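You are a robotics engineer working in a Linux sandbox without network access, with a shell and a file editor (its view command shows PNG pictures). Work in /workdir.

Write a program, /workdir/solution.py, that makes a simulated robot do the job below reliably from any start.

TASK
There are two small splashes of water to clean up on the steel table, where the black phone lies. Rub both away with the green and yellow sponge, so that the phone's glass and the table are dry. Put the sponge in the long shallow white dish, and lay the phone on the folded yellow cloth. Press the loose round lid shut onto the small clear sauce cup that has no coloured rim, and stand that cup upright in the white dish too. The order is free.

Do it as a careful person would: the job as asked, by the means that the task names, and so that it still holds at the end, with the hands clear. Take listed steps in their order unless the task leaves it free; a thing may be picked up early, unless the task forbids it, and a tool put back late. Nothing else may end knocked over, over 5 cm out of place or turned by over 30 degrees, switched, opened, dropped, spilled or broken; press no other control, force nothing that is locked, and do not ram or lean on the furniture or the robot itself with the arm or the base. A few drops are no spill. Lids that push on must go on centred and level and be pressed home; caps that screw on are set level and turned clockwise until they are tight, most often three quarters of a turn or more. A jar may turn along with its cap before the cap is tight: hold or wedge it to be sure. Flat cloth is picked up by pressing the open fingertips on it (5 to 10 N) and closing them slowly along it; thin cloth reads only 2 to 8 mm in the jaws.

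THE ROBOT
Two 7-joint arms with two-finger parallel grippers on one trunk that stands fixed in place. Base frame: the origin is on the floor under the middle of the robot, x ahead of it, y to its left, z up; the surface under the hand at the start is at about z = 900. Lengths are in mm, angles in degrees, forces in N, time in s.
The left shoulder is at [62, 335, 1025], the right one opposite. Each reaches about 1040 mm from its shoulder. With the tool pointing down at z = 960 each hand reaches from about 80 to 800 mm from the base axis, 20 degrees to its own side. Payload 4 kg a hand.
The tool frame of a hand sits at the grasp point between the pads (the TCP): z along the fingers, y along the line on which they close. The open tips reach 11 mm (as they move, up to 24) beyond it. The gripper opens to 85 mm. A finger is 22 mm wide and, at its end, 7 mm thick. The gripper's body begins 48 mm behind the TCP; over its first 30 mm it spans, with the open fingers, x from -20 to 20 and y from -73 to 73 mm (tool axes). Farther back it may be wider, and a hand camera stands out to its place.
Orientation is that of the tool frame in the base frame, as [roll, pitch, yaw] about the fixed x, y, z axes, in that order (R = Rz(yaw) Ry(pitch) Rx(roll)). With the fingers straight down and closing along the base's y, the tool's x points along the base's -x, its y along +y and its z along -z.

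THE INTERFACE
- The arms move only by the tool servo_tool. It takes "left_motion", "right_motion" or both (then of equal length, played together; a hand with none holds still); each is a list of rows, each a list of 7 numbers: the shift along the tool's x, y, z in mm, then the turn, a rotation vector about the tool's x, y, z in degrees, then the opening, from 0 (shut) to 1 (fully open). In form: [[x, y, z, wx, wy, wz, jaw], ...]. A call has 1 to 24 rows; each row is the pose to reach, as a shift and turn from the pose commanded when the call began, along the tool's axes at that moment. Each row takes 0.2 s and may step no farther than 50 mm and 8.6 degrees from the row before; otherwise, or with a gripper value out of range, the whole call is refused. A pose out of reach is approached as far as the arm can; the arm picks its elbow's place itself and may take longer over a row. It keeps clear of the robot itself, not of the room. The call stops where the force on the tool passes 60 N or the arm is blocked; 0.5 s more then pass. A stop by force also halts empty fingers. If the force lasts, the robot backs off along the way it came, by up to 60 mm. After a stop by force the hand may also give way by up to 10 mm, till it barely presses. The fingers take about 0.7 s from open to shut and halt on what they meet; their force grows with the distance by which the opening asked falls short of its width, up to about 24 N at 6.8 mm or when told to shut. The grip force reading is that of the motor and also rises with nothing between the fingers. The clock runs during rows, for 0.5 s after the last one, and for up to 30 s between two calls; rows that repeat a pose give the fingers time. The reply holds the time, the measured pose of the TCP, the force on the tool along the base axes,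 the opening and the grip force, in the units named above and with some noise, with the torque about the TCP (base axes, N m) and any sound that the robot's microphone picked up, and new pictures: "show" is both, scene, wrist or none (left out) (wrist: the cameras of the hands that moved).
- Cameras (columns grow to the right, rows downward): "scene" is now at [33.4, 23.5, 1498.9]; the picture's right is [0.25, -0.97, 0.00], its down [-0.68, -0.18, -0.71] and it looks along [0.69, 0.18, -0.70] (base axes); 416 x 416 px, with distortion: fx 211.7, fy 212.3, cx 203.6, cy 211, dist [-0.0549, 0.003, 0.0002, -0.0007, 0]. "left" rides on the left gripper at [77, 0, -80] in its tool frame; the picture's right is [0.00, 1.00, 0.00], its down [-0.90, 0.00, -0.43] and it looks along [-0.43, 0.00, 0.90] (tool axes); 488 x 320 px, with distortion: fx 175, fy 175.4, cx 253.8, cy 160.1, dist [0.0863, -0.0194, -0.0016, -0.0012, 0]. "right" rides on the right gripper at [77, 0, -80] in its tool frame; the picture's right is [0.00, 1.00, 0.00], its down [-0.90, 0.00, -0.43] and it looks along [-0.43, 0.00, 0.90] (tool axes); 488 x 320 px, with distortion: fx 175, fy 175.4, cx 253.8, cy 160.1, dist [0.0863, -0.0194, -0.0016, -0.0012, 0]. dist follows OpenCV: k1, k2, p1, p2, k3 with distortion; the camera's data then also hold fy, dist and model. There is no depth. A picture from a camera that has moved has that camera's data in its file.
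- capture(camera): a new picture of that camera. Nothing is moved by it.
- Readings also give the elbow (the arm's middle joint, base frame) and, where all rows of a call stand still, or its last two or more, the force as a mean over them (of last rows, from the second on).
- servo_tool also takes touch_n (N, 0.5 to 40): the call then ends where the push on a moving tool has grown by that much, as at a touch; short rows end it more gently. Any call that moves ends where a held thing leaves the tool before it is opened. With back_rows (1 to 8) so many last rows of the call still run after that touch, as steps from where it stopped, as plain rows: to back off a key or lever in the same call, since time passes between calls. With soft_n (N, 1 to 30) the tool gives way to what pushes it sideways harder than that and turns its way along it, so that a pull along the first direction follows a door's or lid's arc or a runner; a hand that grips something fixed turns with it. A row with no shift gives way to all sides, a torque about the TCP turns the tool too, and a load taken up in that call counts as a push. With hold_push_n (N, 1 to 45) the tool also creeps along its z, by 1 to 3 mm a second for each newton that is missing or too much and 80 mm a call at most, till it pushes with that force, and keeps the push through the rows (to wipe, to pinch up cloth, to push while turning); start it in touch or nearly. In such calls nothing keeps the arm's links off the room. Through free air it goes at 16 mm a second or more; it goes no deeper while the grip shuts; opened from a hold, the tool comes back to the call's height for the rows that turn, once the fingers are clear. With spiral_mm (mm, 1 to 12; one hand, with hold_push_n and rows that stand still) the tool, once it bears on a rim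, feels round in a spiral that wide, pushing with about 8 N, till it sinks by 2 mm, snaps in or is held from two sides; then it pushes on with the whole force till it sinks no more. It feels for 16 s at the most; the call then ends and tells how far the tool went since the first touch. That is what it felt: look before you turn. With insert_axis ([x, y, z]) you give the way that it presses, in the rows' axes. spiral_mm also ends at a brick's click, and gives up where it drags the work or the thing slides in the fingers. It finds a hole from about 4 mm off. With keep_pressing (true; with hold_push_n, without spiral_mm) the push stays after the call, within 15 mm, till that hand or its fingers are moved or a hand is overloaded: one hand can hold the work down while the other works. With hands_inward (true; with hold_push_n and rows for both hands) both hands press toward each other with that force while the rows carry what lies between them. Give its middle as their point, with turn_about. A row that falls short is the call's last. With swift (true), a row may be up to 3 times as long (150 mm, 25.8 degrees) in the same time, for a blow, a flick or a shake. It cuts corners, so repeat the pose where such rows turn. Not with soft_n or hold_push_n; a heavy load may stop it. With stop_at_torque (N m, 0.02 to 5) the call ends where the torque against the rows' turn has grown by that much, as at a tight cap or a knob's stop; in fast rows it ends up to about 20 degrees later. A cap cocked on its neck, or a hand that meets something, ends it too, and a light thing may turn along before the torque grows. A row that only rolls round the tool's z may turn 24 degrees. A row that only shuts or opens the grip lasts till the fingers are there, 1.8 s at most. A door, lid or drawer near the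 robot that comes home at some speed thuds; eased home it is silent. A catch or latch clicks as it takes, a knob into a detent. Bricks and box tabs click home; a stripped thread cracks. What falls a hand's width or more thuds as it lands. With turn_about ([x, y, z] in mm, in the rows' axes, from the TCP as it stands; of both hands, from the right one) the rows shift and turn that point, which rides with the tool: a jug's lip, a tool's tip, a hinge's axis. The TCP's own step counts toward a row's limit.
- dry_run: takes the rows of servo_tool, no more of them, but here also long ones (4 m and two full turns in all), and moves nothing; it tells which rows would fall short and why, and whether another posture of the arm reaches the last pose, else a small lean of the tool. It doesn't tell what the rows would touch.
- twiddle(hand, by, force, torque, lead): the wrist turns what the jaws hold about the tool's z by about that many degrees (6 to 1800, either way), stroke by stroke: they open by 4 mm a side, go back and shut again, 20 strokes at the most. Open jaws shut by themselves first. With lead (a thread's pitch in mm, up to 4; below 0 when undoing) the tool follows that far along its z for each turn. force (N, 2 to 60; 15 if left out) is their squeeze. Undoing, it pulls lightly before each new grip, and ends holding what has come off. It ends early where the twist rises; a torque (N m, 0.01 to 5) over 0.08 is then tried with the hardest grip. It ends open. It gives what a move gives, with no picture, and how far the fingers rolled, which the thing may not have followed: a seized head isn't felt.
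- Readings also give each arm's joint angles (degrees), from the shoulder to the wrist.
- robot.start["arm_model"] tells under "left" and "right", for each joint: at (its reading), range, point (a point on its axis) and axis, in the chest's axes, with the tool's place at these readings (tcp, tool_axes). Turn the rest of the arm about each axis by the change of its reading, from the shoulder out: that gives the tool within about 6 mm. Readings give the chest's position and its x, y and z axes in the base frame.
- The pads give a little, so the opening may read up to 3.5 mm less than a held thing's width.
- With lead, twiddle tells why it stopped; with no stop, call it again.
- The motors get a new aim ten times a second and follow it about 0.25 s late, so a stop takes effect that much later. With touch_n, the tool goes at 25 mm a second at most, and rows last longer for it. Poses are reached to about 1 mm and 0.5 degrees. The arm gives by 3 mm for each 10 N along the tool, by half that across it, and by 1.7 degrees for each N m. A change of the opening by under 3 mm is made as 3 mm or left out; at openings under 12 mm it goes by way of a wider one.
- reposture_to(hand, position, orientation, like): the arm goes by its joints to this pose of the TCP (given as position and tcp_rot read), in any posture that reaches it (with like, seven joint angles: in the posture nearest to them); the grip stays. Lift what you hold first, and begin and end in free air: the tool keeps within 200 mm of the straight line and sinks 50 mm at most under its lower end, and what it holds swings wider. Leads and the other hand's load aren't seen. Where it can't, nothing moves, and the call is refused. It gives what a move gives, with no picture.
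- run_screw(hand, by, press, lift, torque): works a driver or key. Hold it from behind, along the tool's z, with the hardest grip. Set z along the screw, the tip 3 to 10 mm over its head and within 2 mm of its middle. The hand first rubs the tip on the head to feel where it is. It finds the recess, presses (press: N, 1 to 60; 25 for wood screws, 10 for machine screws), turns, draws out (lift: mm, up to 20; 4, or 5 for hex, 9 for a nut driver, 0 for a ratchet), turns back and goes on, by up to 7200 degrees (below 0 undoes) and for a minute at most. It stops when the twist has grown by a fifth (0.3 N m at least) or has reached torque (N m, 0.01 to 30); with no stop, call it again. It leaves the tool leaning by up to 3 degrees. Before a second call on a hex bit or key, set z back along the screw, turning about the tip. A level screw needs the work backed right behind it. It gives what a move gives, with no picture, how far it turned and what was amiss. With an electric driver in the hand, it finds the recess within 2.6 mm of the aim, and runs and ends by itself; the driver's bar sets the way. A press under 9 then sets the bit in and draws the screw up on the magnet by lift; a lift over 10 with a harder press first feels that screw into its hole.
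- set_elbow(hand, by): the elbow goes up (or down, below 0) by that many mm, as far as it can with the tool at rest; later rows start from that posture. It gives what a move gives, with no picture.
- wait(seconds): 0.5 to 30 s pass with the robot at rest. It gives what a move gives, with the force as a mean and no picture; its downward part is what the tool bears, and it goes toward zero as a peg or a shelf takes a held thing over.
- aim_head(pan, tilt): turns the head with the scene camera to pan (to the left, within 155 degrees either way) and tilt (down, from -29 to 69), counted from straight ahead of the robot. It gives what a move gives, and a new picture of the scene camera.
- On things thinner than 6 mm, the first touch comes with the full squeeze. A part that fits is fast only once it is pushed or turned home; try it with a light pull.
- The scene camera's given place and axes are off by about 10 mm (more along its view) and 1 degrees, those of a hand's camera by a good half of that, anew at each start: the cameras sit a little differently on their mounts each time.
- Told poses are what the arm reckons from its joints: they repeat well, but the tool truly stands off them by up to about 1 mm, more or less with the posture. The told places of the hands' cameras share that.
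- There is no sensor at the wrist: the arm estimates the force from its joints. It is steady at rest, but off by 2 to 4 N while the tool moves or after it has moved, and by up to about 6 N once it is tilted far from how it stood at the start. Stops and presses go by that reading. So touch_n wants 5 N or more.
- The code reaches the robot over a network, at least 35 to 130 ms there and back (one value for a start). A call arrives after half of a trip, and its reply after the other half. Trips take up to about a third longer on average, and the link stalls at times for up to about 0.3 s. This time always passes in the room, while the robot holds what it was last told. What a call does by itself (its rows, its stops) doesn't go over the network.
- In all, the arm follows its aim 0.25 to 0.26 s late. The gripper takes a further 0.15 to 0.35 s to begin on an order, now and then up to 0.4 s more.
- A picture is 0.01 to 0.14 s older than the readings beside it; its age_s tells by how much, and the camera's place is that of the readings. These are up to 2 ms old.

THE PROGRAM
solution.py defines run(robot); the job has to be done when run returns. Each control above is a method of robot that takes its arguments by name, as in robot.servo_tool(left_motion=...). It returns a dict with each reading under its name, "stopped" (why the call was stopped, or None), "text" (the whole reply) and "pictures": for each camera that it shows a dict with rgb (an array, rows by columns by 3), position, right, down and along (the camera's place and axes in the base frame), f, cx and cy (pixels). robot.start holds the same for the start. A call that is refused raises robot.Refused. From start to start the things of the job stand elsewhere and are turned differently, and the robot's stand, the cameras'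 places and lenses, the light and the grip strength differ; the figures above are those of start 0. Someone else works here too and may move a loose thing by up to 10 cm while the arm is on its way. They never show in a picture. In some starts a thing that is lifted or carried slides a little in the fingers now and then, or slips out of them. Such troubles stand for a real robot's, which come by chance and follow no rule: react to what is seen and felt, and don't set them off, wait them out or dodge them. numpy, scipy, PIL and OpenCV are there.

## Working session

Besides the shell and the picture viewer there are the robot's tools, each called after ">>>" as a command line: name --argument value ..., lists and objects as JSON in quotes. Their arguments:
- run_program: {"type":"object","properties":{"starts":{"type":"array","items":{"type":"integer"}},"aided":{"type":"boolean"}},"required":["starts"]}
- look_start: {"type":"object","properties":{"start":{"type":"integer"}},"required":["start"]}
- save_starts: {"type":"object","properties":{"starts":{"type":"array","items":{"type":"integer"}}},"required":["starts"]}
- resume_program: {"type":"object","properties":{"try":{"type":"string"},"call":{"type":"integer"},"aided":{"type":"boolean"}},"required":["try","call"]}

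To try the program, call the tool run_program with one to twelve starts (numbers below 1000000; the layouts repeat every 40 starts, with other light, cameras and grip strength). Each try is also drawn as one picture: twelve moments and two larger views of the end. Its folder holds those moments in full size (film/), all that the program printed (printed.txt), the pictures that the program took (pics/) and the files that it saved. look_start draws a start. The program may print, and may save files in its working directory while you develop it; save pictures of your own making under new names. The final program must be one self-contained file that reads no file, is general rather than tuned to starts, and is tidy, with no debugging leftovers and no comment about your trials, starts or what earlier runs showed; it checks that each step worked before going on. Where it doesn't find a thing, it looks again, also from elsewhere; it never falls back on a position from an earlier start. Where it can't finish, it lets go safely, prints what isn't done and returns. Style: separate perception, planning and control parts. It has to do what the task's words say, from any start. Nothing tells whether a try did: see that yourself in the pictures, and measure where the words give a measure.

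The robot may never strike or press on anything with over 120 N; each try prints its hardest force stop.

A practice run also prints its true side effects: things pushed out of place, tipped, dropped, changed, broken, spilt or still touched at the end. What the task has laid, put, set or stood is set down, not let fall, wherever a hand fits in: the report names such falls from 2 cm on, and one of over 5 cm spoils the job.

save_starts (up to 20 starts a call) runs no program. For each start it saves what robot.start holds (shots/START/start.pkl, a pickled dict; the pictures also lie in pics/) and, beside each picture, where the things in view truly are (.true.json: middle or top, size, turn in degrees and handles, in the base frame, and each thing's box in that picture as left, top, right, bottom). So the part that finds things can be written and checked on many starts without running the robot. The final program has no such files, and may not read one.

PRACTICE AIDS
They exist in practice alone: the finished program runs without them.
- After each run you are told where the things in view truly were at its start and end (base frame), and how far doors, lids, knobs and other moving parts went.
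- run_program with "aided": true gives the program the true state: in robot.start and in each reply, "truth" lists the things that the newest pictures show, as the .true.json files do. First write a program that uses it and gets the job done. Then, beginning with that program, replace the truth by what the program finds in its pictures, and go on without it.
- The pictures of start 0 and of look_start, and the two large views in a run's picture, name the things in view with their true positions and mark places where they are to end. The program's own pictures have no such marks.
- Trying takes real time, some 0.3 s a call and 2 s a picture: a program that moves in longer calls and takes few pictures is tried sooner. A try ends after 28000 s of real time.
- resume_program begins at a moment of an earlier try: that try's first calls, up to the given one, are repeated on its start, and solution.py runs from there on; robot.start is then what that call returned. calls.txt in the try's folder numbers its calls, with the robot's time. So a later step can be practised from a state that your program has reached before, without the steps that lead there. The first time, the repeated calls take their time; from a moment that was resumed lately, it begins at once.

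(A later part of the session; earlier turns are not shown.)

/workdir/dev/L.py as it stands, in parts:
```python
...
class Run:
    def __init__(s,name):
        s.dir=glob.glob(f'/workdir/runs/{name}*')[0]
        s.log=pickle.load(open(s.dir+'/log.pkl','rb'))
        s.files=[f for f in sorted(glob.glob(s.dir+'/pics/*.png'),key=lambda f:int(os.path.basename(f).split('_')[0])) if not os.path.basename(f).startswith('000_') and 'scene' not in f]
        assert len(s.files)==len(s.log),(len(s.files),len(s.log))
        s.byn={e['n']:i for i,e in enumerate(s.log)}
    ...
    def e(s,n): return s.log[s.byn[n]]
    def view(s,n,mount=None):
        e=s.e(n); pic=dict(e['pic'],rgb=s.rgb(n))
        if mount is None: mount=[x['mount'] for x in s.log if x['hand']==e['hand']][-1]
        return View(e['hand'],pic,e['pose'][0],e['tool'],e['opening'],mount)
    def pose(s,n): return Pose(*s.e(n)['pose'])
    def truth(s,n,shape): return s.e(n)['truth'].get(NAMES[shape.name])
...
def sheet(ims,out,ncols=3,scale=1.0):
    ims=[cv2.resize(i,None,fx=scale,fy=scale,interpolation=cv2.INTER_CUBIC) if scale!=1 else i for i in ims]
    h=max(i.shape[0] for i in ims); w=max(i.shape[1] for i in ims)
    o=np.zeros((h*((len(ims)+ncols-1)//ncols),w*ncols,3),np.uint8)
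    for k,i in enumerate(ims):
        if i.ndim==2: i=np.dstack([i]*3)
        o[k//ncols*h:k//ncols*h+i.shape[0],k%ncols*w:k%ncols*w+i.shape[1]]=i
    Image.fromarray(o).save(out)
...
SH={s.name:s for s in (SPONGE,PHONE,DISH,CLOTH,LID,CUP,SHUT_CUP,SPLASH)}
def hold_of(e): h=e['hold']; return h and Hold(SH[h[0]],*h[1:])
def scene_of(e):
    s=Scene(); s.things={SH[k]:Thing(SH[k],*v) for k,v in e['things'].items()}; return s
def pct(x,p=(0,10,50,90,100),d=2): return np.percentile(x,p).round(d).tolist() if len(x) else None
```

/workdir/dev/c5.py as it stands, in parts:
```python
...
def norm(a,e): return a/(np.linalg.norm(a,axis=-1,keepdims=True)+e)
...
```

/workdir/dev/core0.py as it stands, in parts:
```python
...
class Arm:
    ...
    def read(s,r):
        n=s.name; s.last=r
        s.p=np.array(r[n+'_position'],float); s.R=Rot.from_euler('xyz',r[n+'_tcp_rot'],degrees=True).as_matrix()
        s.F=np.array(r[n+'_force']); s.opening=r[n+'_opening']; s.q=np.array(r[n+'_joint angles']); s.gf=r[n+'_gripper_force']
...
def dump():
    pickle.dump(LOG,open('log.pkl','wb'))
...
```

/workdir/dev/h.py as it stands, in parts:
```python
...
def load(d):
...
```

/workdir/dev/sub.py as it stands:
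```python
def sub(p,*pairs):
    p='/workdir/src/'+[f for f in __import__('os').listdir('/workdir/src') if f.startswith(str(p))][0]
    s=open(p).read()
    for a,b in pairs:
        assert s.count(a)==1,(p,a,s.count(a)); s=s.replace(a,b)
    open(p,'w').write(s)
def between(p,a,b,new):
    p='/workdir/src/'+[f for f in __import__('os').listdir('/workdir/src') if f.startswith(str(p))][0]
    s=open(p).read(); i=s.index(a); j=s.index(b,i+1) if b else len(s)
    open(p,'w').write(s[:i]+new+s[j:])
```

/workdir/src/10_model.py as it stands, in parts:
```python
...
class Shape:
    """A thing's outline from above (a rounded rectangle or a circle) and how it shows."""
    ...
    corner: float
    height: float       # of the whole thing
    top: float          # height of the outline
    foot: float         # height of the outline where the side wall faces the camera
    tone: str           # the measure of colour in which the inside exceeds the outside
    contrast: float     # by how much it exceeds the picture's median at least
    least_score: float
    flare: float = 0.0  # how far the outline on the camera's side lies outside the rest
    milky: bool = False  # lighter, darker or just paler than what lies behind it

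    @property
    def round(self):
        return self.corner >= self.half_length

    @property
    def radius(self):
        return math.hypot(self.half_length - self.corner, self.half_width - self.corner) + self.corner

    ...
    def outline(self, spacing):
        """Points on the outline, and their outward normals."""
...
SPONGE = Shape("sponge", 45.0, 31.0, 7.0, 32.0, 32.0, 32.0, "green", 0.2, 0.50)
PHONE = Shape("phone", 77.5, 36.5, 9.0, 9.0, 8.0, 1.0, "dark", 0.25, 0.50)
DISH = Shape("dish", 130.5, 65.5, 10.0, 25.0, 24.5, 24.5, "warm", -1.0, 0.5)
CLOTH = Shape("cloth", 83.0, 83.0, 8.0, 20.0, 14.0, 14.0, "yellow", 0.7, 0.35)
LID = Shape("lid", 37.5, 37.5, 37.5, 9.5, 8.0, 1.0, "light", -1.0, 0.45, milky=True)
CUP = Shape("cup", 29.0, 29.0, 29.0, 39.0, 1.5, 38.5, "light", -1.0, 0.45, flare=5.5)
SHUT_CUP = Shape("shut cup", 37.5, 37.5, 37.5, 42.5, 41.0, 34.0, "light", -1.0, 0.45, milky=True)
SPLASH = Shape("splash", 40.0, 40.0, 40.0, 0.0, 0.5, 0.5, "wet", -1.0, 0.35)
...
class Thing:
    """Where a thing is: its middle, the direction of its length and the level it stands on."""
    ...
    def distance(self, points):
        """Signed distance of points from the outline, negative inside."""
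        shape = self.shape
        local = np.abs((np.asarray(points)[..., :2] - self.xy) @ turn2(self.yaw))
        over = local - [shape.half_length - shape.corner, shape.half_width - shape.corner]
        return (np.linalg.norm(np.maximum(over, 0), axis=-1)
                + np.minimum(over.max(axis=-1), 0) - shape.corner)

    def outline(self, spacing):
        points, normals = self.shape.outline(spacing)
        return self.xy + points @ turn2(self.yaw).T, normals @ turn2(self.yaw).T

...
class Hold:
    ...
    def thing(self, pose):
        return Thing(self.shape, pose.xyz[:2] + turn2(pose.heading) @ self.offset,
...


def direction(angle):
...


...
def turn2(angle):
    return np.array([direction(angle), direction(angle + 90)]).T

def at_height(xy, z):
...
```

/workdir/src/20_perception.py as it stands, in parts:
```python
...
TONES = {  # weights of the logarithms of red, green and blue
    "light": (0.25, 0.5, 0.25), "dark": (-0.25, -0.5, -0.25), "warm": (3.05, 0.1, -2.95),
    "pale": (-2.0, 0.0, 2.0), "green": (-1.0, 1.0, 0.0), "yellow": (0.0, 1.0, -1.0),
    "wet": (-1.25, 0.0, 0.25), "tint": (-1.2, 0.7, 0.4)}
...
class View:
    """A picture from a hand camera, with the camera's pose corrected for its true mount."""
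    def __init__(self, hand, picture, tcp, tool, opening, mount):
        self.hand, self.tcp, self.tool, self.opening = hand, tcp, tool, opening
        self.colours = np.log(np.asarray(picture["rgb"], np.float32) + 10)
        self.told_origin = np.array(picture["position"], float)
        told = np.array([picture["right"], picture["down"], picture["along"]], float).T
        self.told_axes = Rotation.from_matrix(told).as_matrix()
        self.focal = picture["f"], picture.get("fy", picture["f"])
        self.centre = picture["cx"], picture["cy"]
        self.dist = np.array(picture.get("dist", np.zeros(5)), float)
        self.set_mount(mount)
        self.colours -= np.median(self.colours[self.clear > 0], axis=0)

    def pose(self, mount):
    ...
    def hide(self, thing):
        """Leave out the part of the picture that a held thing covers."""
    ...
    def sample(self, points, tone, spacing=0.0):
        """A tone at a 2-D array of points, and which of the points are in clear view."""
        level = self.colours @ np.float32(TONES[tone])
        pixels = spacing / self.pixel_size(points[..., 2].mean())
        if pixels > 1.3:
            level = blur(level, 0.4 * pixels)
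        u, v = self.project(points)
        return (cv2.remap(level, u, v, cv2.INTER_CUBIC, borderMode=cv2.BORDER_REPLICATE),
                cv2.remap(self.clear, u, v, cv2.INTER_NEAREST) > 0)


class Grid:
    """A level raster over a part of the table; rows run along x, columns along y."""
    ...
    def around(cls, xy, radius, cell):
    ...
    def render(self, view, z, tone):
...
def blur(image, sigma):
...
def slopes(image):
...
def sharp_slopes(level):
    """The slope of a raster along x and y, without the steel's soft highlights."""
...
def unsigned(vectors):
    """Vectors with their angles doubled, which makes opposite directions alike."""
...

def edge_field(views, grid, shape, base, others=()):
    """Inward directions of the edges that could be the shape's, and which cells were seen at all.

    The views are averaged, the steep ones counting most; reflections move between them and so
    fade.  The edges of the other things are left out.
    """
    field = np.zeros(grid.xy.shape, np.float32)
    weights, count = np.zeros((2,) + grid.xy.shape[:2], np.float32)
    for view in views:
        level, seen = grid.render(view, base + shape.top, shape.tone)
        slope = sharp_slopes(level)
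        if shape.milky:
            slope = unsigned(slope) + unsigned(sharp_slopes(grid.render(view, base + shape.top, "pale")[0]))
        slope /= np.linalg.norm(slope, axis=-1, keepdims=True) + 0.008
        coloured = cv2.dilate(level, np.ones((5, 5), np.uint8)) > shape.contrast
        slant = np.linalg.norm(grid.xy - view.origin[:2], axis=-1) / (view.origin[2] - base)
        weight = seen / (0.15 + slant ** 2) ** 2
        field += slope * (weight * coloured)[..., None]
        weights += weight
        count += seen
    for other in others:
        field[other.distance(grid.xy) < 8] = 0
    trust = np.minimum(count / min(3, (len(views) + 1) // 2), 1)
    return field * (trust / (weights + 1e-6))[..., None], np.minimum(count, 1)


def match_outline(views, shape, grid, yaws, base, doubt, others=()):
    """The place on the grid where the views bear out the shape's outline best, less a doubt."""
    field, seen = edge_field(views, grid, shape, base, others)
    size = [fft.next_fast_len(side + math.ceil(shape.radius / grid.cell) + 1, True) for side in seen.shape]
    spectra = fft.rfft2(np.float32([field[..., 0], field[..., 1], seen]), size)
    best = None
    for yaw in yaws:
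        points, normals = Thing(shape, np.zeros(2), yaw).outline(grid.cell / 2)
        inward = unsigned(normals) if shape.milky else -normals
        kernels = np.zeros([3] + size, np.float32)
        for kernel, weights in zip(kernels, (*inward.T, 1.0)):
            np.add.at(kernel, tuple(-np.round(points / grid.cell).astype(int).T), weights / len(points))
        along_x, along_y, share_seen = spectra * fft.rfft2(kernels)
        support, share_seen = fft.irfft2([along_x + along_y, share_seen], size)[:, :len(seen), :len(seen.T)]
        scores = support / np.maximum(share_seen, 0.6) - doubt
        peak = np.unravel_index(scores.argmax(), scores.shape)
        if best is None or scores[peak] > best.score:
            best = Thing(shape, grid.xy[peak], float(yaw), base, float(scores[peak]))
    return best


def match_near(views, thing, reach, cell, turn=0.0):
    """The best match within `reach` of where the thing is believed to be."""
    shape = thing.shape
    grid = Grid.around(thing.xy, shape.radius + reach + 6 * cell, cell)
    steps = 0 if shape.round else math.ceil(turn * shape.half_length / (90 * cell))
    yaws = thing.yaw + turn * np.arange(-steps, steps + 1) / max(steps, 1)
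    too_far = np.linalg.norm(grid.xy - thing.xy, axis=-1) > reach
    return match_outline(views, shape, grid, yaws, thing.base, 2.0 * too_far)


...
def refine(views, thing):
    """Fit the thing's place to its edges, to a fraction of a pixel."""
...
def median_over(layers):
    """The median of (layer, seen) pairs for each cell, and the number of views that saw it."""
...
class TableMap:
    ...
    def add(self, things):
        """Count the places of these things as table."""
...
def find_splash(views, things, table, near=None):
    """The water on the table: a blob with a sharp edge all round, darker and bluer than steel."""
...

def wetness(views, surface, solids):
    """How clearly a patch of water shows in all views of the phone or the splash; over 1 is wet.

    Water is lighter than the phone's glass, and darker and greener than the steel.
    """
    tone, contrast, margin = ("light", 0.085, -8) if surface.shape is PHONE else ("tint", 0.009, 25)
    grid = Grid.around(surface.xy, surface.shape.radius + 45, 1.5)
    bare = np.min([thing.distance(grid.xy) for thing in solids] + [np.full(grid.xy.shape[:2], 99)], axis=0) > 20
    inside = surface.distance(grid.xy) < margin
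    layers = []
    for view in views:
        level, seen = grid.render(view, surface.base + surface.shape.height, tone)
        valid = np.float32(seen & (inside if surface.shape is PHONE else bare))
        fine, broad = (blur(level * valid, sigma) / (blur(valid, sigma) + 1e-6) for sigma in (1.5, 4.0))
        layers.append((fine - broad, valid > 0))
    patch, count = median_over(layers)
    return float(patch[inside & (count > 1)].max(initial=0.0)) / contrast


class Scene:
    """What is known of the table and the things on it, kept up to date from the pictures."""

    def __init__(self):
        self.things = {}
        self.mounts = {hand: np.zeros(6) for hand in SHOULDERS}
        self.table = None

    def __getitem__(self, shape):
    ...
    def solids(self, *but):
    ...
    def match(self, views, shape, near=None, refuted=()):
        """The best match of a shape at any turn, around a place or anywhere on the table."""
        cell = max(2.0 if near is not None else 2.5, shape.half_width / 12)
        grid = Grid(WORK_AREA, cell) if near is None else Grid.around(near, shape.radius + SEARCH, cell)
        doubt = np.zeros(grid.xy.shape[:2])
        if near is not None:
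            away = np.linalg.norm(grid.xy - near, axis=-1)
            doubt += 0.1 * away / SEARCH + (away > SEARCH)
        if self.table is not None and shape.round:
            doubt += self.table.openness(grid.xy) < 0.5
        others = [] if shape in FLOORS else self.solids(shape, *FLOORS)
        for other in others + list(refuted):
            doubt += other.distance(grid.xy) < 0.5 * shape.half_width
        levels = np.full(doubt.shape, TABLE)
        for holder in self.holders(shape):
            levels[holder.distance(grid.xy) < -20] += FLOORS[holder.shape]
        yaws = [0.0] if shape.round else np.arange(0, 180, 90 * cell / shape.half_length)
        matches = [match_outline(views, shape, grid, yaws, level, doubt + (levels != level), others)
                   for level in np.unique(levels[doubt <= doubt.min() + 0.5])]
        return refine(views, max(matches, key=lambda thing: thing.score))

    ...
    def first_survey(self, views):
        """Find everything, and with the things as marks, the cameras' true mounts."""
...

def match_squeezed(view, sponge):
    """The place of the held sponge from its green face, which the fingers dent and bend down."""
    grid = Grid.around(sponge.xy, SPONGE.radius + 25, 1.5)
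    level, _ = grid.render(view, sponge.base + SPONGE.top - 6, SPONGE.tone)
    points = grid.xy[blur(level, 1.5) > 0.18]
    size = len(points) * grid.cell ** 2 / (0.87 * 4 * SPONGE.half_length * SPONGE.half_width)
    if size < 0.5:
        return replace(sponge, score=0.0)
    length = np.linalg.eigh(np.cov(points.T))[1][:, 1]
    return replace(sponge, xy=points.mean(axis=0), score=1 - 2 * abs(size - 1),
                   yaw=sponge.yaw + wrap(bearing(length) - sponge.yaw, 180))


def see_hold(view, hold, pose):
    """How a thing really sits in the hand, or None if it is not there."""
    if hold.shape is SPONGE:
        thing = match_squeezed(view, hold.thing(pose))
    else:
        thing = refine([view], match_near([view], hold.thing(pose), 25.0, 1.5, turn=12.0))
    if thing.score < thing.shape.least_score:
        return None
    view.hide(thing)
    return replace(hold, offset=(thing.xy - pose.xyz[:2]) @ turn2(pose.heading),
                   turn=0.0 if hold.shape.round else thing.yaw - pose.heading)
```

View /workdir/dev/v.png

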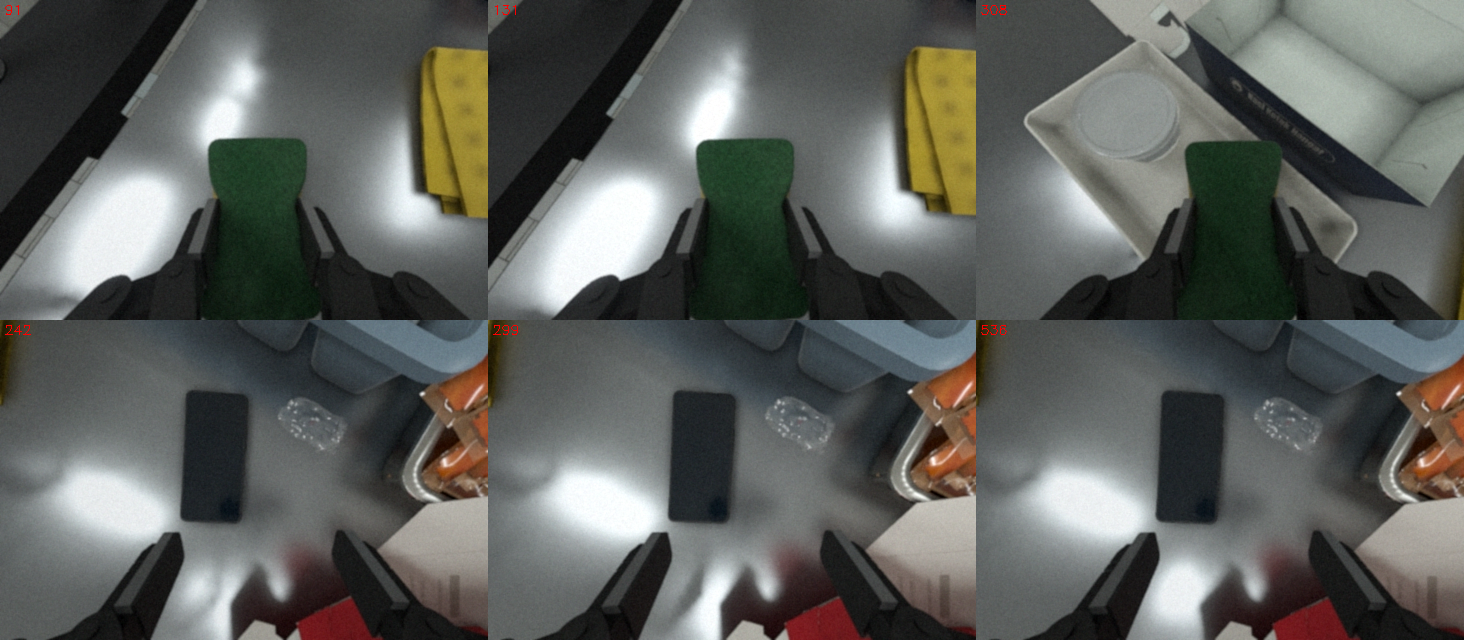

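```bash
cd /workdir && cat > dev/w1.py <<'EOF'
import sys; sys.path.insert(0,'/workdir/dev')
from L import *
ims=[]
for name,ns in (('018_start11',(238,240,242)),('018_start11',(295,297,299)),('018_start38',(295,297,299)),('018_start1',(162,164,166))):
    r=Run(name); sc=scene_of(r.e(ns[0])); V=[r.view(n) for n in ns]; ph=refine(V,sc[PHONE])
    g=Grid.around(ph.xy,85,0.75); inside=ph.distance(g.xy)<-8; L=[]
    for v in V:
        l,s=g.render(v,909,'light'); m=np.median(l[inside]); ims.append(np.uint8(np.clip(128+(l-m)*400,0,255)))
        valid=np.float32(s&inside); fine,broad=(blur(l*valid,sg)/(blur(valid,sg)+1e-6) for sg in (3,8)); L.append((fine-broad,valid>0))
    p,c=median_over(L); ims.append(np.uint8(np.clip(128+p*1000,0,255)))
sheet([i[::-1,::-1] for i in ims],'/workdir/dev/v.png',4)
EOF
python dev/w1.py
```

```text
Traceback (most recent call last):
  File "/workdir/dev/w1.py", line 5, in <module>
    r=Run(name); sc=scene_of(r.e(ns[0])); V=[r.view(n) for n in ns]; ph=refine(V,sc[PHONE])
                             ~~~^^^^^^^
  File "/workdir/dev/L.py", line 18, in e
    def e(s,n): return s.log[s.byn[n]]
                             ~~~~~^^^
KeyError: 162
```

View /workdir/dev/v.png

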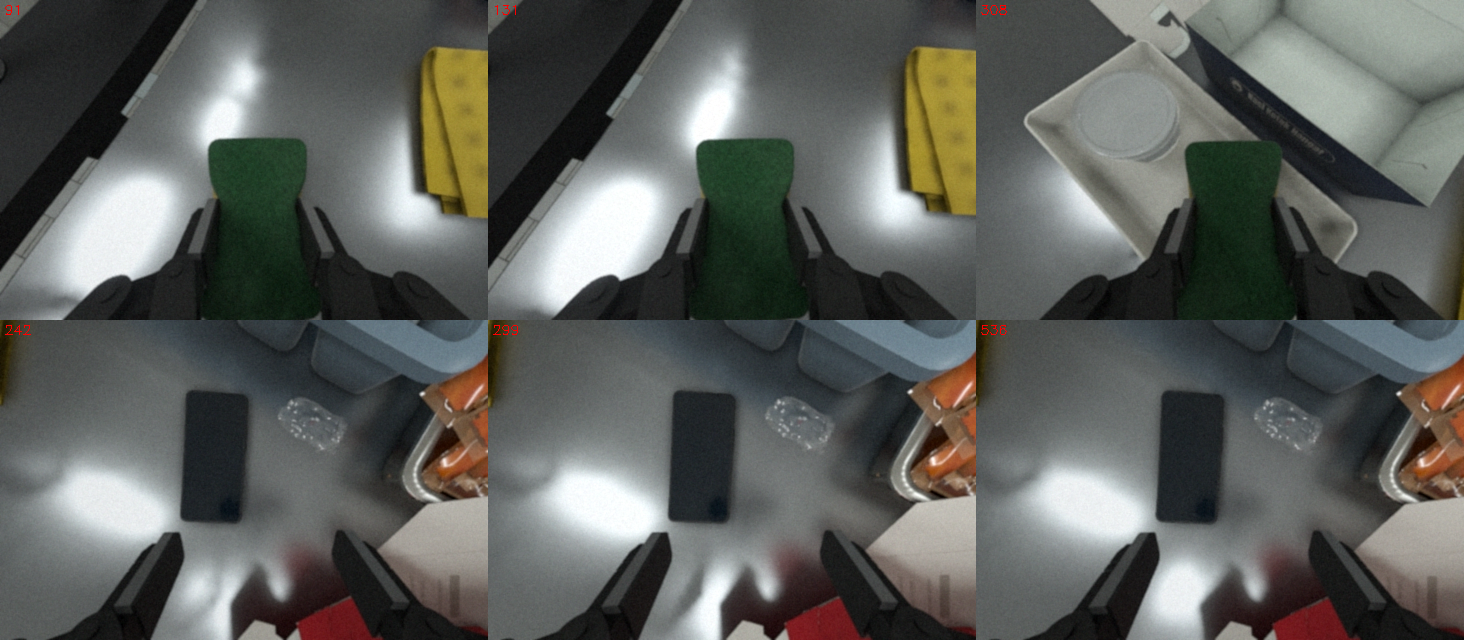

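```bash
cd /workdir && sed -i "s/^for name,ns in .*/for name,k in (('018_start11',1),('018_start11',3),('018_start38',1),('018_start1',1)):/; s/r=Run(name); sc=/r=Run(name+'\/'); ns=r.ns('check_dry')[3*k:3*k+3]; sc=/" dev/w1.py && sed -i "s#glob.glob(f'/workdir/runs/{name}\*')\[0\]#'/workdir/runs/'+name.rstrip('/')#" dev/L.py && python dev/w1.py
```

```text
(no output)
```

View /workdir/dev/v.png

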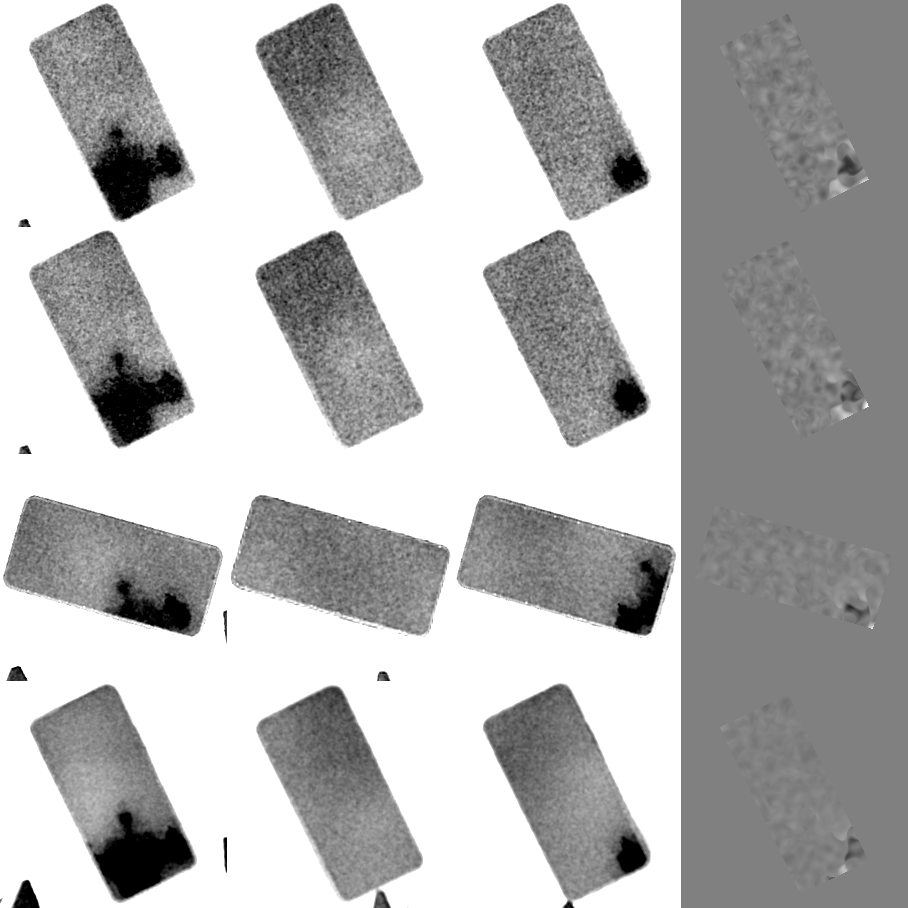

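```bash
cd /workdir && sed -n 1,60p dev/x2.py | head -60; cat > dev/w2.py <<'EOF'
import sys; sys.path.insert(0,'/workdir/dev')
from L import *
D=[]
for d in sorted(glob.glob('/workdir/runs/01[68]_*')):
    nm=os.path.basename(d); r=Run(nm)
    ns=r.ns('check_dry')
    for k in range(0,len(ns),3):
        sc=scene_of(r.e(ns[k])); V=[r.view(n) for n in ns[k:k+3]]
        if k//3%2: D.append((nm,'phone dry',V,refine(V,match_near(V,sc[PHONE],30,2.0,10)),[]))
        else: D.append((nm,'table dry',V,sc[SPLASH],sc.solids()))
    ns=r.ns('confirm_splash'); sp=scene_of(r.log[-1])[SPLASH]; sc=scene_of(r.e(ns[0]))
    D.append((nm,'table wet',[r.view(n) for n in ns[:3]],sp,sc.solids()))
    ns=r.ns('wetphone')
    if ns: V=[r.view(n) for n in ns]; D.append((nm,'phone wet',V,refine(V,sc[PHONE]),[]))
pickle.dump(D,open('/tmp/wetD.pkl','wb')); print(len(D))
EOF
python dev/w2.py
```

```text
import pickle
def run(robot):
    arm=Arm(robot,'right'); arm.asked=44.0; out=[]
    lean=arm.pose.lean; hold=replace(central_hold(SPONGE,'right',lean),offset=np.array([9.,0]))
    def go(xy,base,**k): arm.move(hold.pose(Thing(SPONGE,np.array(xy,float),15.,base)),**k)
    def looks(tag,xy):
        for s in ((-100,0),(-70,70),(-70,-70)):
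            go(np.array(xy)+s,985); p=robot.capture(camera='right')['pictures']['right']; out.append((tag,p,arm.pose.xyz,arm.tool,arm.opening))
    go(hold.thing(arm.pose).xy,960)
    for name,xy,z in (('table',(565,-152),900),('phone',(800,-194),909)):
        looks(name+' wet',xy)
        for tag,shift,stroke in (('dab',(0,35),0),('dab2',(0,0),0),('r5',(0,0),5),('r15',(0,0),15),('r30',(0,0),30)):
            c=np.array(xy)+shift; go(c,950); go(c,z+14,step=10); go(c,z+6,step=3)
            if stroke: arm.nudge([at_height(s*stroke*direction(20),0) for s in (.5,1,.5,0,-.5,-1,-.5,0)])
            go(c,950,step=10); looks(name+' '+tag,xy)
    pickle.dump(out,open('w.pkl','wb'))
40
```

```bash
cd /workdir && cat > dev/w3.py <<'EOF'
import sys; sys.path.insert(0,'/workdir/dev')
from L import *
D=pickle.load(open('/tmp/wetD.pkl','rb'))
W=pickle.load(open('runs/017_start2/w.pkl','rb')); r=Run('016_start2'); mount=[x['mount'] for x in r.log if x['hand']=='right'][-1]
for k in range(0,len(W),3):
    V=[View('right',p,xyz,tool,op,mount) for tag,p,xyz,tool,op in W[k:k+3]]
    for v,w in zip(V,W[k:k+3]): v.hide(Thing(SPONGE,w[2][:2]+9*direction(15),15.,985))
    tag=W[k][0]
    if tag.startswith('table'): D.append(('017','x '+tag,V,Thing(SPLASH,np.array([565.,-152])),[]))
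    else: D.append(('017','x '+tag,V,refine(V,match_near(V,Thing(PHONE,np.array([800.,-194]),26.),30,2.0,10)),[]))
def wet(views,surface,solids,tone,s1,s2,mode,margin):
    grid = Grid.around(surface.xy, surface.shape.radius + 45, 1.5)
    bare = np.min([thing.distance(grid.xy) for thing in solids] + [np.full(grid.xy.shape[:2], 99)], axis=0) > 20
    inside = surface.distance(grid.xy) < margin
    layers = []
    for view in views:
        level, seen = grid.render(view, surface.base + surface.shape.height, tone)
        valid = np.float32(seen & (inside if surface.shape is PHONE else bare))
        if surface.shape is PHONE and valid.any(): level=np.maximum(blur(level,1.0),np.median(level[valid>0]))
        fine, broad = (blur(level * valid, sigma) / (blur(valid, sigma) + 1e-6) for sigma in (s1, s2))
        layers.append((fine - broad, valid > 0))
    patch, count = median_over(layers)
    if mode=='min': patch=np.min([np.where(s,l,9) for l,s in layers],axis=0)
    return float(patch[inside & (count > 1)].max(initial=0.0))
for s1,s2 in ((1.5,4),(2.5,8),(2,12)):
  for mode in ('med','min'):
    for kind,tone,margin in (('phone','light',-8),('table','tint',15)):
        R={}
        for nm,tag,V,su,so in D:
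            if kind in tag: R.setdefault(tag,[]).append(1000*wet(V,su,so,tone,s1,s2,mode,margin))
        print(s1,s2,mode,kind,'dry',pct(R[kind+' dry'],(0,50,100),0),'wet',pct(R[kind+' wet'],(0,50,100),0),{k[8:]:round(v[0]) for k,v in R.items() if k[0]=='x'})
EOF
python dev/w3.py
```

```text
1.5 4 med phone dry [19.0, 37.0, 120.0] wet [125.0, 140.0, 158.0] {'wet': 86, 'dab': 110, 'dab2': 6, 'r5': 7, 'r15': 9, 'r30': 7}
1.5 4 med table dry [4.0, 5.0, 7.0] wet [12.0, 14.0, 19.0] {'wet': 15, 'dab': 17, 'dab2': 19, 'r5': 19, 'r15': 20, 'r30': 9}
1.5 4 min phone dry [8.0, 14.0, 112.0] wet [91.0, 115.0, 123.0] {'wet': 66, 'dab': 92, 'dab2': 6, 'r5': 7, 'r15': 9, 'r30': 5}
1.5 4 min table dry [3.0, 4.0, 5.0] wet [11.0, 12.0, 14.0] {'wet': 14, 'dab': 17, 'dab2': 18, 'r5': 18, 'r15': 17, 'r30': 8}
2.5 8 med phone dry [14.0, 22.0, 183.0] wet [122.0, 138.0, 158.0] {'wet': 110, 'dab': 160, 'dab2': 7, 'r5': 8, 'r15': 6, 'r30': 6}
2.5 8 med table dry [4.0, 6.0, 9.0] wet [16.0, 17.0, 19.0] {'wet': 17, 'dab': 20, 'dab2': 25, 'r5': 23, 'r15': 20, 'r30': 9}
2.5 8 min phone dry [0.0, 4.0, 173.0] wet [118.0, 126.0, 133.0] {'wet': 85, 'dab': 148, 'dab2': 7, 'r5': 8, 'r15': 6, 'r30': 6}
2.5 8 min table dry [2.0, 3.0, 4.0] wet [15.0, 16.0, 17.0] {'wet': 17, 'dab': 19, 'dab2': 23, 'r5': 21, 'r15': 20, 'r30': 8}
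2 12 med phone dry [0.0, 0.0, 247.0] wet [149.0, 160.0, 179.0] {'wet': 151, 'dab': 223, 'dab2': 13, 'r5': 13, 'r15': 12, 'r30': 13}
2 12 med table dry [8.0, 9.0, 14.0] wet [22.0, 24.0, 28.0] {'wet': 24, 'dab': 26, 'dab2': 34, 'r5': 31, 'r15': 28, 'r30': 12}
2 12 min phone dry [0.0, 0.0, 225.0] wet [142.0, 144.0, 163.0] {'wet': 124, 'dab': 205, 'dab2': 13, 'r5': 13, 'r15': 12, 'r30': 12}
2 12 min table dry [2.0, 4.0, 6.0] wet [20.0, 22.0, 23.0] {'wet': 23, 'dab': 26, 'dab2': 32, 'r5': 29, 'r15': 27, 'r30': 11}
```

```bash
cd /workdir && python - <<'EOF'
exec(open('dev/w3.py').read().split('for s1,s2 in')[0])
print([(nm[4:],round(1000*wet(V,su,so,'light',2,12,'min',-8)),su.xy.round(),round(su.score,2)) for nm,tag,V,su,so in D if tag=='phone dry'])
EOF
```

```text
[('start2', 225, array([ 773., -206.]), 0.53), ('start34', 0, array([ 750., -144.]), 0.93), ('start0', 0, array([ 781., -188.]), 0.94), ('start0', 0, array([550.,  29.]), 0.93), ('start1', 0, array([ 701., -196.]), 0.93), ('start11', 0, array([ 751., -194.]), 0.93), ('start11', 0, array([ 751., -194.]), 0.93), ('start11', 0, array([ 751., -193.]), 0.93), ('start11', 0, array([ 751., -194.]), 0.93), ('start27', 0, array([ 804., -208.]), 0.93), ('start38', 0, array([ 698., -163.]), 0.94), ('start38', 0, array([ 697., -163.]), 0.94), ('start9', 0, array([ 732., -201.]), 0.94)]
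```

```bash
cd /workdir && python - <<'EOF'
import sys; sys.path.insert(0,'dev')
from sub import *
sub(10,('''    milky: bool = False  # lighter, darker or just paler than what lies behind it
''','''    faint: bool = False  # see-through: lighter, darker or just paler than what lies behind it
'''),
('"yellow", 0.7, 0.35)','"yellow", 0.6, 0.45)'),
('''"light", -1.0, 0.45, milky=True)
CUP = Shape("cup", 29.0, 29.0, 29.0, 39.0, 1.5, 38.5, "light", -1.0, 0.45, flare=5.5)
''','''"light", -1.0, 0.5, faint=True)
CUP = Shape("cup", 29.0, 29.0, 29.0, 39.0, 1.5, 38.5, "light", -1.0, 0.42, flare=5.5, faint=True)
CUP_RIM = replace(CUP, half_length=35.0, half_width=35.0, corner=35.0, top=38.5)
'''),
('34.0, "light", -1.0, 0.45, milky=True)','34.0, "light", -1.0, 0.48, faint=True)'))
sub(20,('''        self.colours -= np.median(self.colours[self.clear > 0], axis=0)
''',''),
('''        """A tone at a 2-D array of points, and which of the points are in clear view."""
        level = self.colours @ np.float32(TONES[tone])
''','''        """A tone over its median at a 2-D array of points, and which points are in clear view."""
        level = self.colours @ np.float32(TONES[tone])
        level -= np.median(level[::4, ::4][self.clear[::4, ::4] > 0])
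'''),
('''def edge_field(views''','''def line_field(levels):
    """The unsigned directions across thin lines and sharp edges, of length 1 where they are clear."""
    lines = sum(blur(unsigned(slopes(blur(level - blur(level, 1.5), 0.6))), 0.8) for level in levels)
    glare = sum(np.linalg.norm(slopes(blur(level, 3.0)), axis=-1) for level in levels)
    return lines / (np.linalg.norm(lines, axis=-1) + 0.003 + 0.15 * glare)[..., None]


def edge_field(views'''),
('''        slope = sharp_slopes(level)
        if shape.milky:
            slope = unsigned(slope) + unsigned(sharp_slopes(grid.render(view, base + shape.top, "pale")[0]))
        slope /= np.linalg.norm(slope, axis=-1, keepdims=True) + 0.008
''','''        if shape.faint:
            slope = line_field([level, grid.render(view, base + shape.top, "pale")[0]])
        else:
            slope = sharp_slopes(level)
            slope /= np.linalg.norm(slope, axis=-1, keepdims=True) + 0.008
'''),
('''    if shape.milky:
        fall''','''    if shape.faint and shape is not CUP:
        fall'''),
('''        cell = max(2.0 if near is not None else 2.5, shape.half_width / 12)
''','''        cell = max(1.5 if near is not None else 2.0, 0.0 if shape.faint else shape.half_width / 12)
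'''))
between(20,'def match_outline(','def match_near(','''def outline_scores(views, shape, grid, yaws, base, others):
    """For each yaw, how well the views bear out the shape's outline around each cell."""
    field, seen = edge_field(views, grid, shape, base, others)
    size = [fft.next_fast_len(side + math.ceil(shape.radius / grid.cell) + 1, True) for side in seen.shape]
    spectra = fft.rfft2(np.float32([field[..., 0], field[..., 1], seen]), size)
    for yaw in yaws:
        points, normals = Thing(shape, np.zeros(2), yaw).outline(grid.cell / 2)
        inward = unsigned(normals) if shape.faint else -normals
        kernels = np.zeros([3] + size, np.float32)
        for kernel, weights in zip(kernels, (*inward.T, 1.0)):
            np.add.at(kernel, tuple(-np.round(points / grid.cell).astype(int).T), weights / len(points))
        along_x, along_y, share_seen = spectra * fft.rfft2(kernels)
        support, share_seen = fft.irfft2([along_x + along_y, share_seen], size)[:, :len(seen), :len(seen.T)]
        yield support / np.maximum(share_seen, 0.6)


def match_outline(views, shape, grid, yaws, base, doubt, others=()):
    """The place on the grid where the views bear out the shape best, less a doubt."""
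    parts = (CUP, CUP_RIM) if shape is CUP else (shape,)
    matches = []
    for yaw, *scores in zip(yaws, *(outline_scores(views, part, grid, yaws, base, others) for part in parts)):
        scores = np.mean(scores, axis=0) - doubt
        peak = np.unravel_index(scores.argmax(), scores.shape)
        matches.append(Thing(shape, grid.xy[peak], float(yaw), base, float(scores[peak])))
    return max(matches, key=lambda thing: thing.score)


''')
between(20,'def wetness(','class Scene','''def wetness(views, surface, solids):
    """How clearly a patch of water shows in all views of the phone or the splash; over 1 is wet.

    Water is lighter than the phone's glass, and darker and greener than the steel.
    """
    on_glass = surface.shape is PHONE
    tone, contrast, margin = ("light", 0.05, -8) if on_glass else ("tint", 0.009, 15)
    grid = Grid.around(surface.xy, surface.shape.radius + 45, 1.5)
    inside = surface.distance(grid.xy) < margin
    bare = inside if on_glass else np.all([thing.distance(grid.xy) > 20 for thing in solids], axis=0)
    patches = []
    for view in views:
        level, seen = grid.render(view, surface.base + surface.shape.height, tone)
        if on_glass:  # the hand's dark reflection is left out
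            level = np.maximum(blur(level, 1.0), np.median(level[inside]))
        valid = np.float32(seen & bare)
        fine, broad = (blur(level * valid, sigma) / (blur(valid, sigma) + 1e-6) for sigma in (2.0, 12.0))
        patches.append(np.where(valid > 0, fine - broad, np.inf))
    seen_twice = np.isfinite(patches).sum(axis=0) > 1
    return float(np.min(patches, axis=0)[inside & seen_twice].max(initial=0.0)) / contrast


''')
between(20,'def match_squeezed(','def see_hold(','''def match_squeezed(view, sponge, heading):
    """The place of the held sponge, from the far end of its green face.

    The fingers dent it, bend it down and keep it in line, so it can only have slid along them.
    """
    along = np.arange(0.0, SPONGE.half_length + 30)
    band = np.stack(np.meshgrid(along, np.arange(-12.0, 13.0), indexing="ij"), -1)
    points = at_height(sponge.xy + band @ turn2(heading).T, sponge.base + SPONGE.top - 6)
    green = np.median(view.sample(points, SPONGE.tone)[0], axis=1) > SPONGE.contrast
    slide = green.sum() - SPONGE.half_length
    return replace(sponge, xy=sponge.xy + slide * direction(heading), score=1 - abs(slide) / 50)


''')
sub(20,('match_squeezed(view, hold.thing(pose))','match_squeezed(view, hold.thing(pose), pose.heading)'))
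EOF
cat > dev/ev.py <<'EOF'
"""all logged close looks: true score / false score / error for things at rest in view"""
import sys; sys.path.insert(0,'/workdir/dev')
from L import *
pat=sys.argv[1]; shapes=[SH[x.replace('_',' ')] for x in sys.argv[2].split(',')]; every=int(sys.argv[3]) if len(sys.argv)>3 else 1
R={s:[] for s in shapes}; cnt=0
for d in sorted(glob.glob(f'/workdir/runs/{pat}')):
    r=Run(os.path.basename(d))
    for e in r.log:
        if not e['things'] or e['pose'][0][2]>1130: continue
        h=hold_of(e); v=None; sc=scene_of(e)
        for sh in shapes:
            if sh not in sc.things: continue
            tr=r.truth(e['n'],sh)
            if not tr: continue
            t=np.array(tr['centre'][:2]); th=sc[sh]
            if np.linalg.norm(th.xy-t)>8: continue
            if v is None:
                v=r.view(e['n'])
                if h: see_hold(v,h,r.pose(e['n'])) or v.hide(h.thing(r.pose(e['n'])))
            sl=np.linalg.norm(t-v.origin[:2])/(v.origin[2]-900)
            if sl>1.0 or v.share_seen(th,r.pose(e['n']))<0.65: continue
            cnt+=1
            if cnt%every: continue
            m=sc.match([v],sh,t); f=sc.match([v],sh,t,refuted=[replace(th,shape=replace(sh,half_length=8.,half_width=8.,corner=8.))])
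            R[sh].append((m.score,f.score,np.linalg.norm(m.xy-t),os.path.basename(d),e['n'],sl))
for sh,a in R.items():
    if not a: continue
    print(sh.name,len(a),'true',pct([x[0] for x in a],(0,5,20,50)),'false',pct([x[1] for x in a],(50,80,95,100)),'err',pct([x[2] for x in a],(50,90,100),1))
    print('   low',[(x[3][2:],x[4],round(x[0],2),round(x[2])) for x in sorted(a)[:4]]); print('   false',[(x[3][2:],x[4],round(x[1],2)) for x in sorted(a,key=lambda x:-x[1])[:4]])
EOF
time python dev/ev.py '01[68]_*' cup,lid & python dev/ev.py '01[68]_*' shut_cup,cloth 3; wait
```

```text
cup 43 true [0.37, 0.41, 0.56, 0.64] false [0.17, 0.22, 0.27, 0.27] err [1.4, 3.4, 4.4]
   low [('8_start11', 27, 0.37, 1), ('8_start27', 37, 0.39, 2), ('6_start2', 33, 0.41, 3), ('6_start2', 27, 0.46, 1)]
   false [('6_start11', 29, 0.27), ('8_start11', 29, 0.27), ('8_start38', 171, 0.27), ('8_start38', 87, 0.26)]
lid 64 true [0.59, 0.64, 0.68, 0.74] false [0.24, 0.31, 0.34, 0.39] err [1.5, 3.7, 7.8]
   low [('8_start38', 95, 0.59, 4), ('8_start38', 149, 0.61, 2), ('8_start38', 153, 0.61, 1), ('6_start11', 47, 0.64, 1)]
   false [('8_start38', 95, 0.39), ('8_start38', 179, 0.38), ('8_start38', 145, 0.37), ('8_start38', 125, 0.34)]
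shut cup 168 true [0.48, 0.55, 0.63, 0.68] false [0.22, 0.28, 0.36, 0.43] err [1.9, 5.2, 10.7]
   low [('6_start0', 269, 0.48, 1), ('8_start0', 277, 0.52, 2), ('6_start11', 364, 0.53, 6), ('6_start11', 104, 0.53, 9)]
   false [('6_start34', 426, 0.43), ('8_start27', 88, 0.4), ('8_start9', 194, 0.39), ('6_start2', 248, 0.39)]
cloth 81 true [0.71, 0.76, 0.87, 0.91] false [0.35, 0.41, 0.45, 0.59] err [2.7, 6.6, 10.4]
   low [('8_start27', 199, 0.71, 1), ('8_start9', 188, 0.71, 10), ('8_start0', 335, 0.72, 5), ('6_start34', 534, 0.74, 1)]
   false [('8_start0', 249, 0.59), ('8_start38', 155, 0.48), ('6_start11', 519, 0.47), ('6_start11', 220, 0.46)]
real	0m38.570s
user	0m36.369s
sys	0m1.885s
```

```bash
cd /workdir && python - <<'EOF'
import sys; sys.path.insert(0,'dev')
from sub import *
sub(10,('"yellow", 0.6, 0.45)','"yellow", 0.6, 0.55)'),('-1.0, 0.5, faint','-1.0, 0.47, faint'),('-1.0, 0.42, flare','-1.0, 0.38, flare'),('-1.0, 0.48, faint','-1.0, 0.45, faint'))
EOF
cat > dev/es.py <<'EOF'
"""first surveys"""
import sys; sys.path.insert(0,'/workdir/dev')
from L import *
ds=sorted(glob.glob(f'/workdir/runs/{sys.argv[1]}'))
if len(sys.argv)>2: ds=ds[int(sys.argv[2])::2]
for d in ds:
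    r=Run(os.path.basename(d)); ns=r.ns()[:10]; V=[r.view(n,np.zeros(6)) for n in ns]; sc=Scene(); sc.first_survey(V); s=os.path.basename(d)
    for sh in (CLOTH,SPONGE,PHONE,DISH,LID,CUP):
        th=sc[sh]; s+=f' | {sh.name[:3]} {np.linalg.norm(th.xy-r.truth(ns[-1],sh)["centre"][:2]):.1f} {th.score:.2f}'
        if sh.round: s+=f'/{sc.match(V,sh).score:.2f}/{sc.match(V,sh,refuted=[th]).score:.2f}'
    sp=find_splash(V,sc.solids(),sc.table); s+=f' spl {np.linalg.norm(sp.xy-scene_of(r.log[-1])[SPLASH].xy):.0f} {sp.score:.2f}/{find_splash(V,sc.solids()+[sp],sc.table).score:.2f}'
    print(s,flush=True)
EOF
python dev/es.py '01[68]_*' 0 > /tmp/a.txt & python dev/es.py '01[68]_*' 1 >/tmp/b.txt; wait; cat /tmp/a.txt /tmp/b.txt
```

```text
016_start0 | clo 4.0 0.55 | spo 0.4 0.90 | pho 0.6 0.90 | dis 0.6 0.85 | lid 1.5 0.76/0.77/0.28 | cup 0.8 0.65/0.66/0.26 spl 7 0.61/0.28
016_start2 | clo 3.8 0.54 | spo 1.5 0.89 | pho 2.4 0.88 | dis 1.7 0.86 | lid 2.8 0.73/0.72/0.30 | cup 1.4 0.60/0.57/0.26 spl 6 0.61/0.19
018_start0 | clo 3.3 0.55 | spo 0.1 0.90 | pho 0.3 0.90 | dis 0.3 0.85 | lid 1.9 0.76/0.77/0.28 | cup 0.6 0.65/0.67/0.27 spl 7 0.62/0.28
018_start11 | clo 3.6 0.59 | spo 1.5 0.89 | pho 1.9 0.88 | dis 0.8 0.80 | lid 1.9 0.75/0.73/0.30 | cup 1.5 0.62/0.58/0.26 spl 7 0.61/0.25
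018_start38 | clo 1.7 0.70 | spo 1.5 0.89 | pho 1.6 0.89 | dis 2.2 0.73 | lid 2.0 0.78/0.79/0.30 | cup 1.5 0.60/0.64/0.25 spl 6 0.64/0.28
016_start11 | clo 4.3 0.59 | spo 1.8 0.89 | pho 2.4 0.87 | dis 1.6 0.82 | lid 2.8 0.74/0.73/0.31 | cup 1.9 0.63/0.59/0.28 spl 9 0.61/0.27
016_start34 | clo 6.0 0.55 | spo 0.4 0.89 | pho 0.3 0.91 | dis 1.2 0.75 | lid 0.8 0.75/0.75/0.30 | cup 0.4 0.63/0.62/0.25 spl 4 0.57/0.26
018_start1 | clo 2.2 0.61 | spo 1.8 0.87 | pho 1.7 0.87 | dis 0.5 0.70 | lid 2.0 0.74/0.74/0.29 | cup 1.9 0.68/0.68/0.24 spl 6 0.61/0.21
018_start27 | clo 2.3 0.60 | spo 3.1 0.89 | pho 4.1 0.85 | dis 3.3 0.74 | lid 5.0 0.77/0.76/0.30 | cup 3.5 0.67/0.68/0.24 spl 8 0.61/0.28
018_start9 | clo 4.0 0.57 | spo 0.7 0.89 | pho 0.6 0.90 | dis 0.8 0.82 | lid 1.1 0.77/0.76/0.29 | cup 0.4 0.64/0.61/0.29 spl 2 0.63/0.21
```

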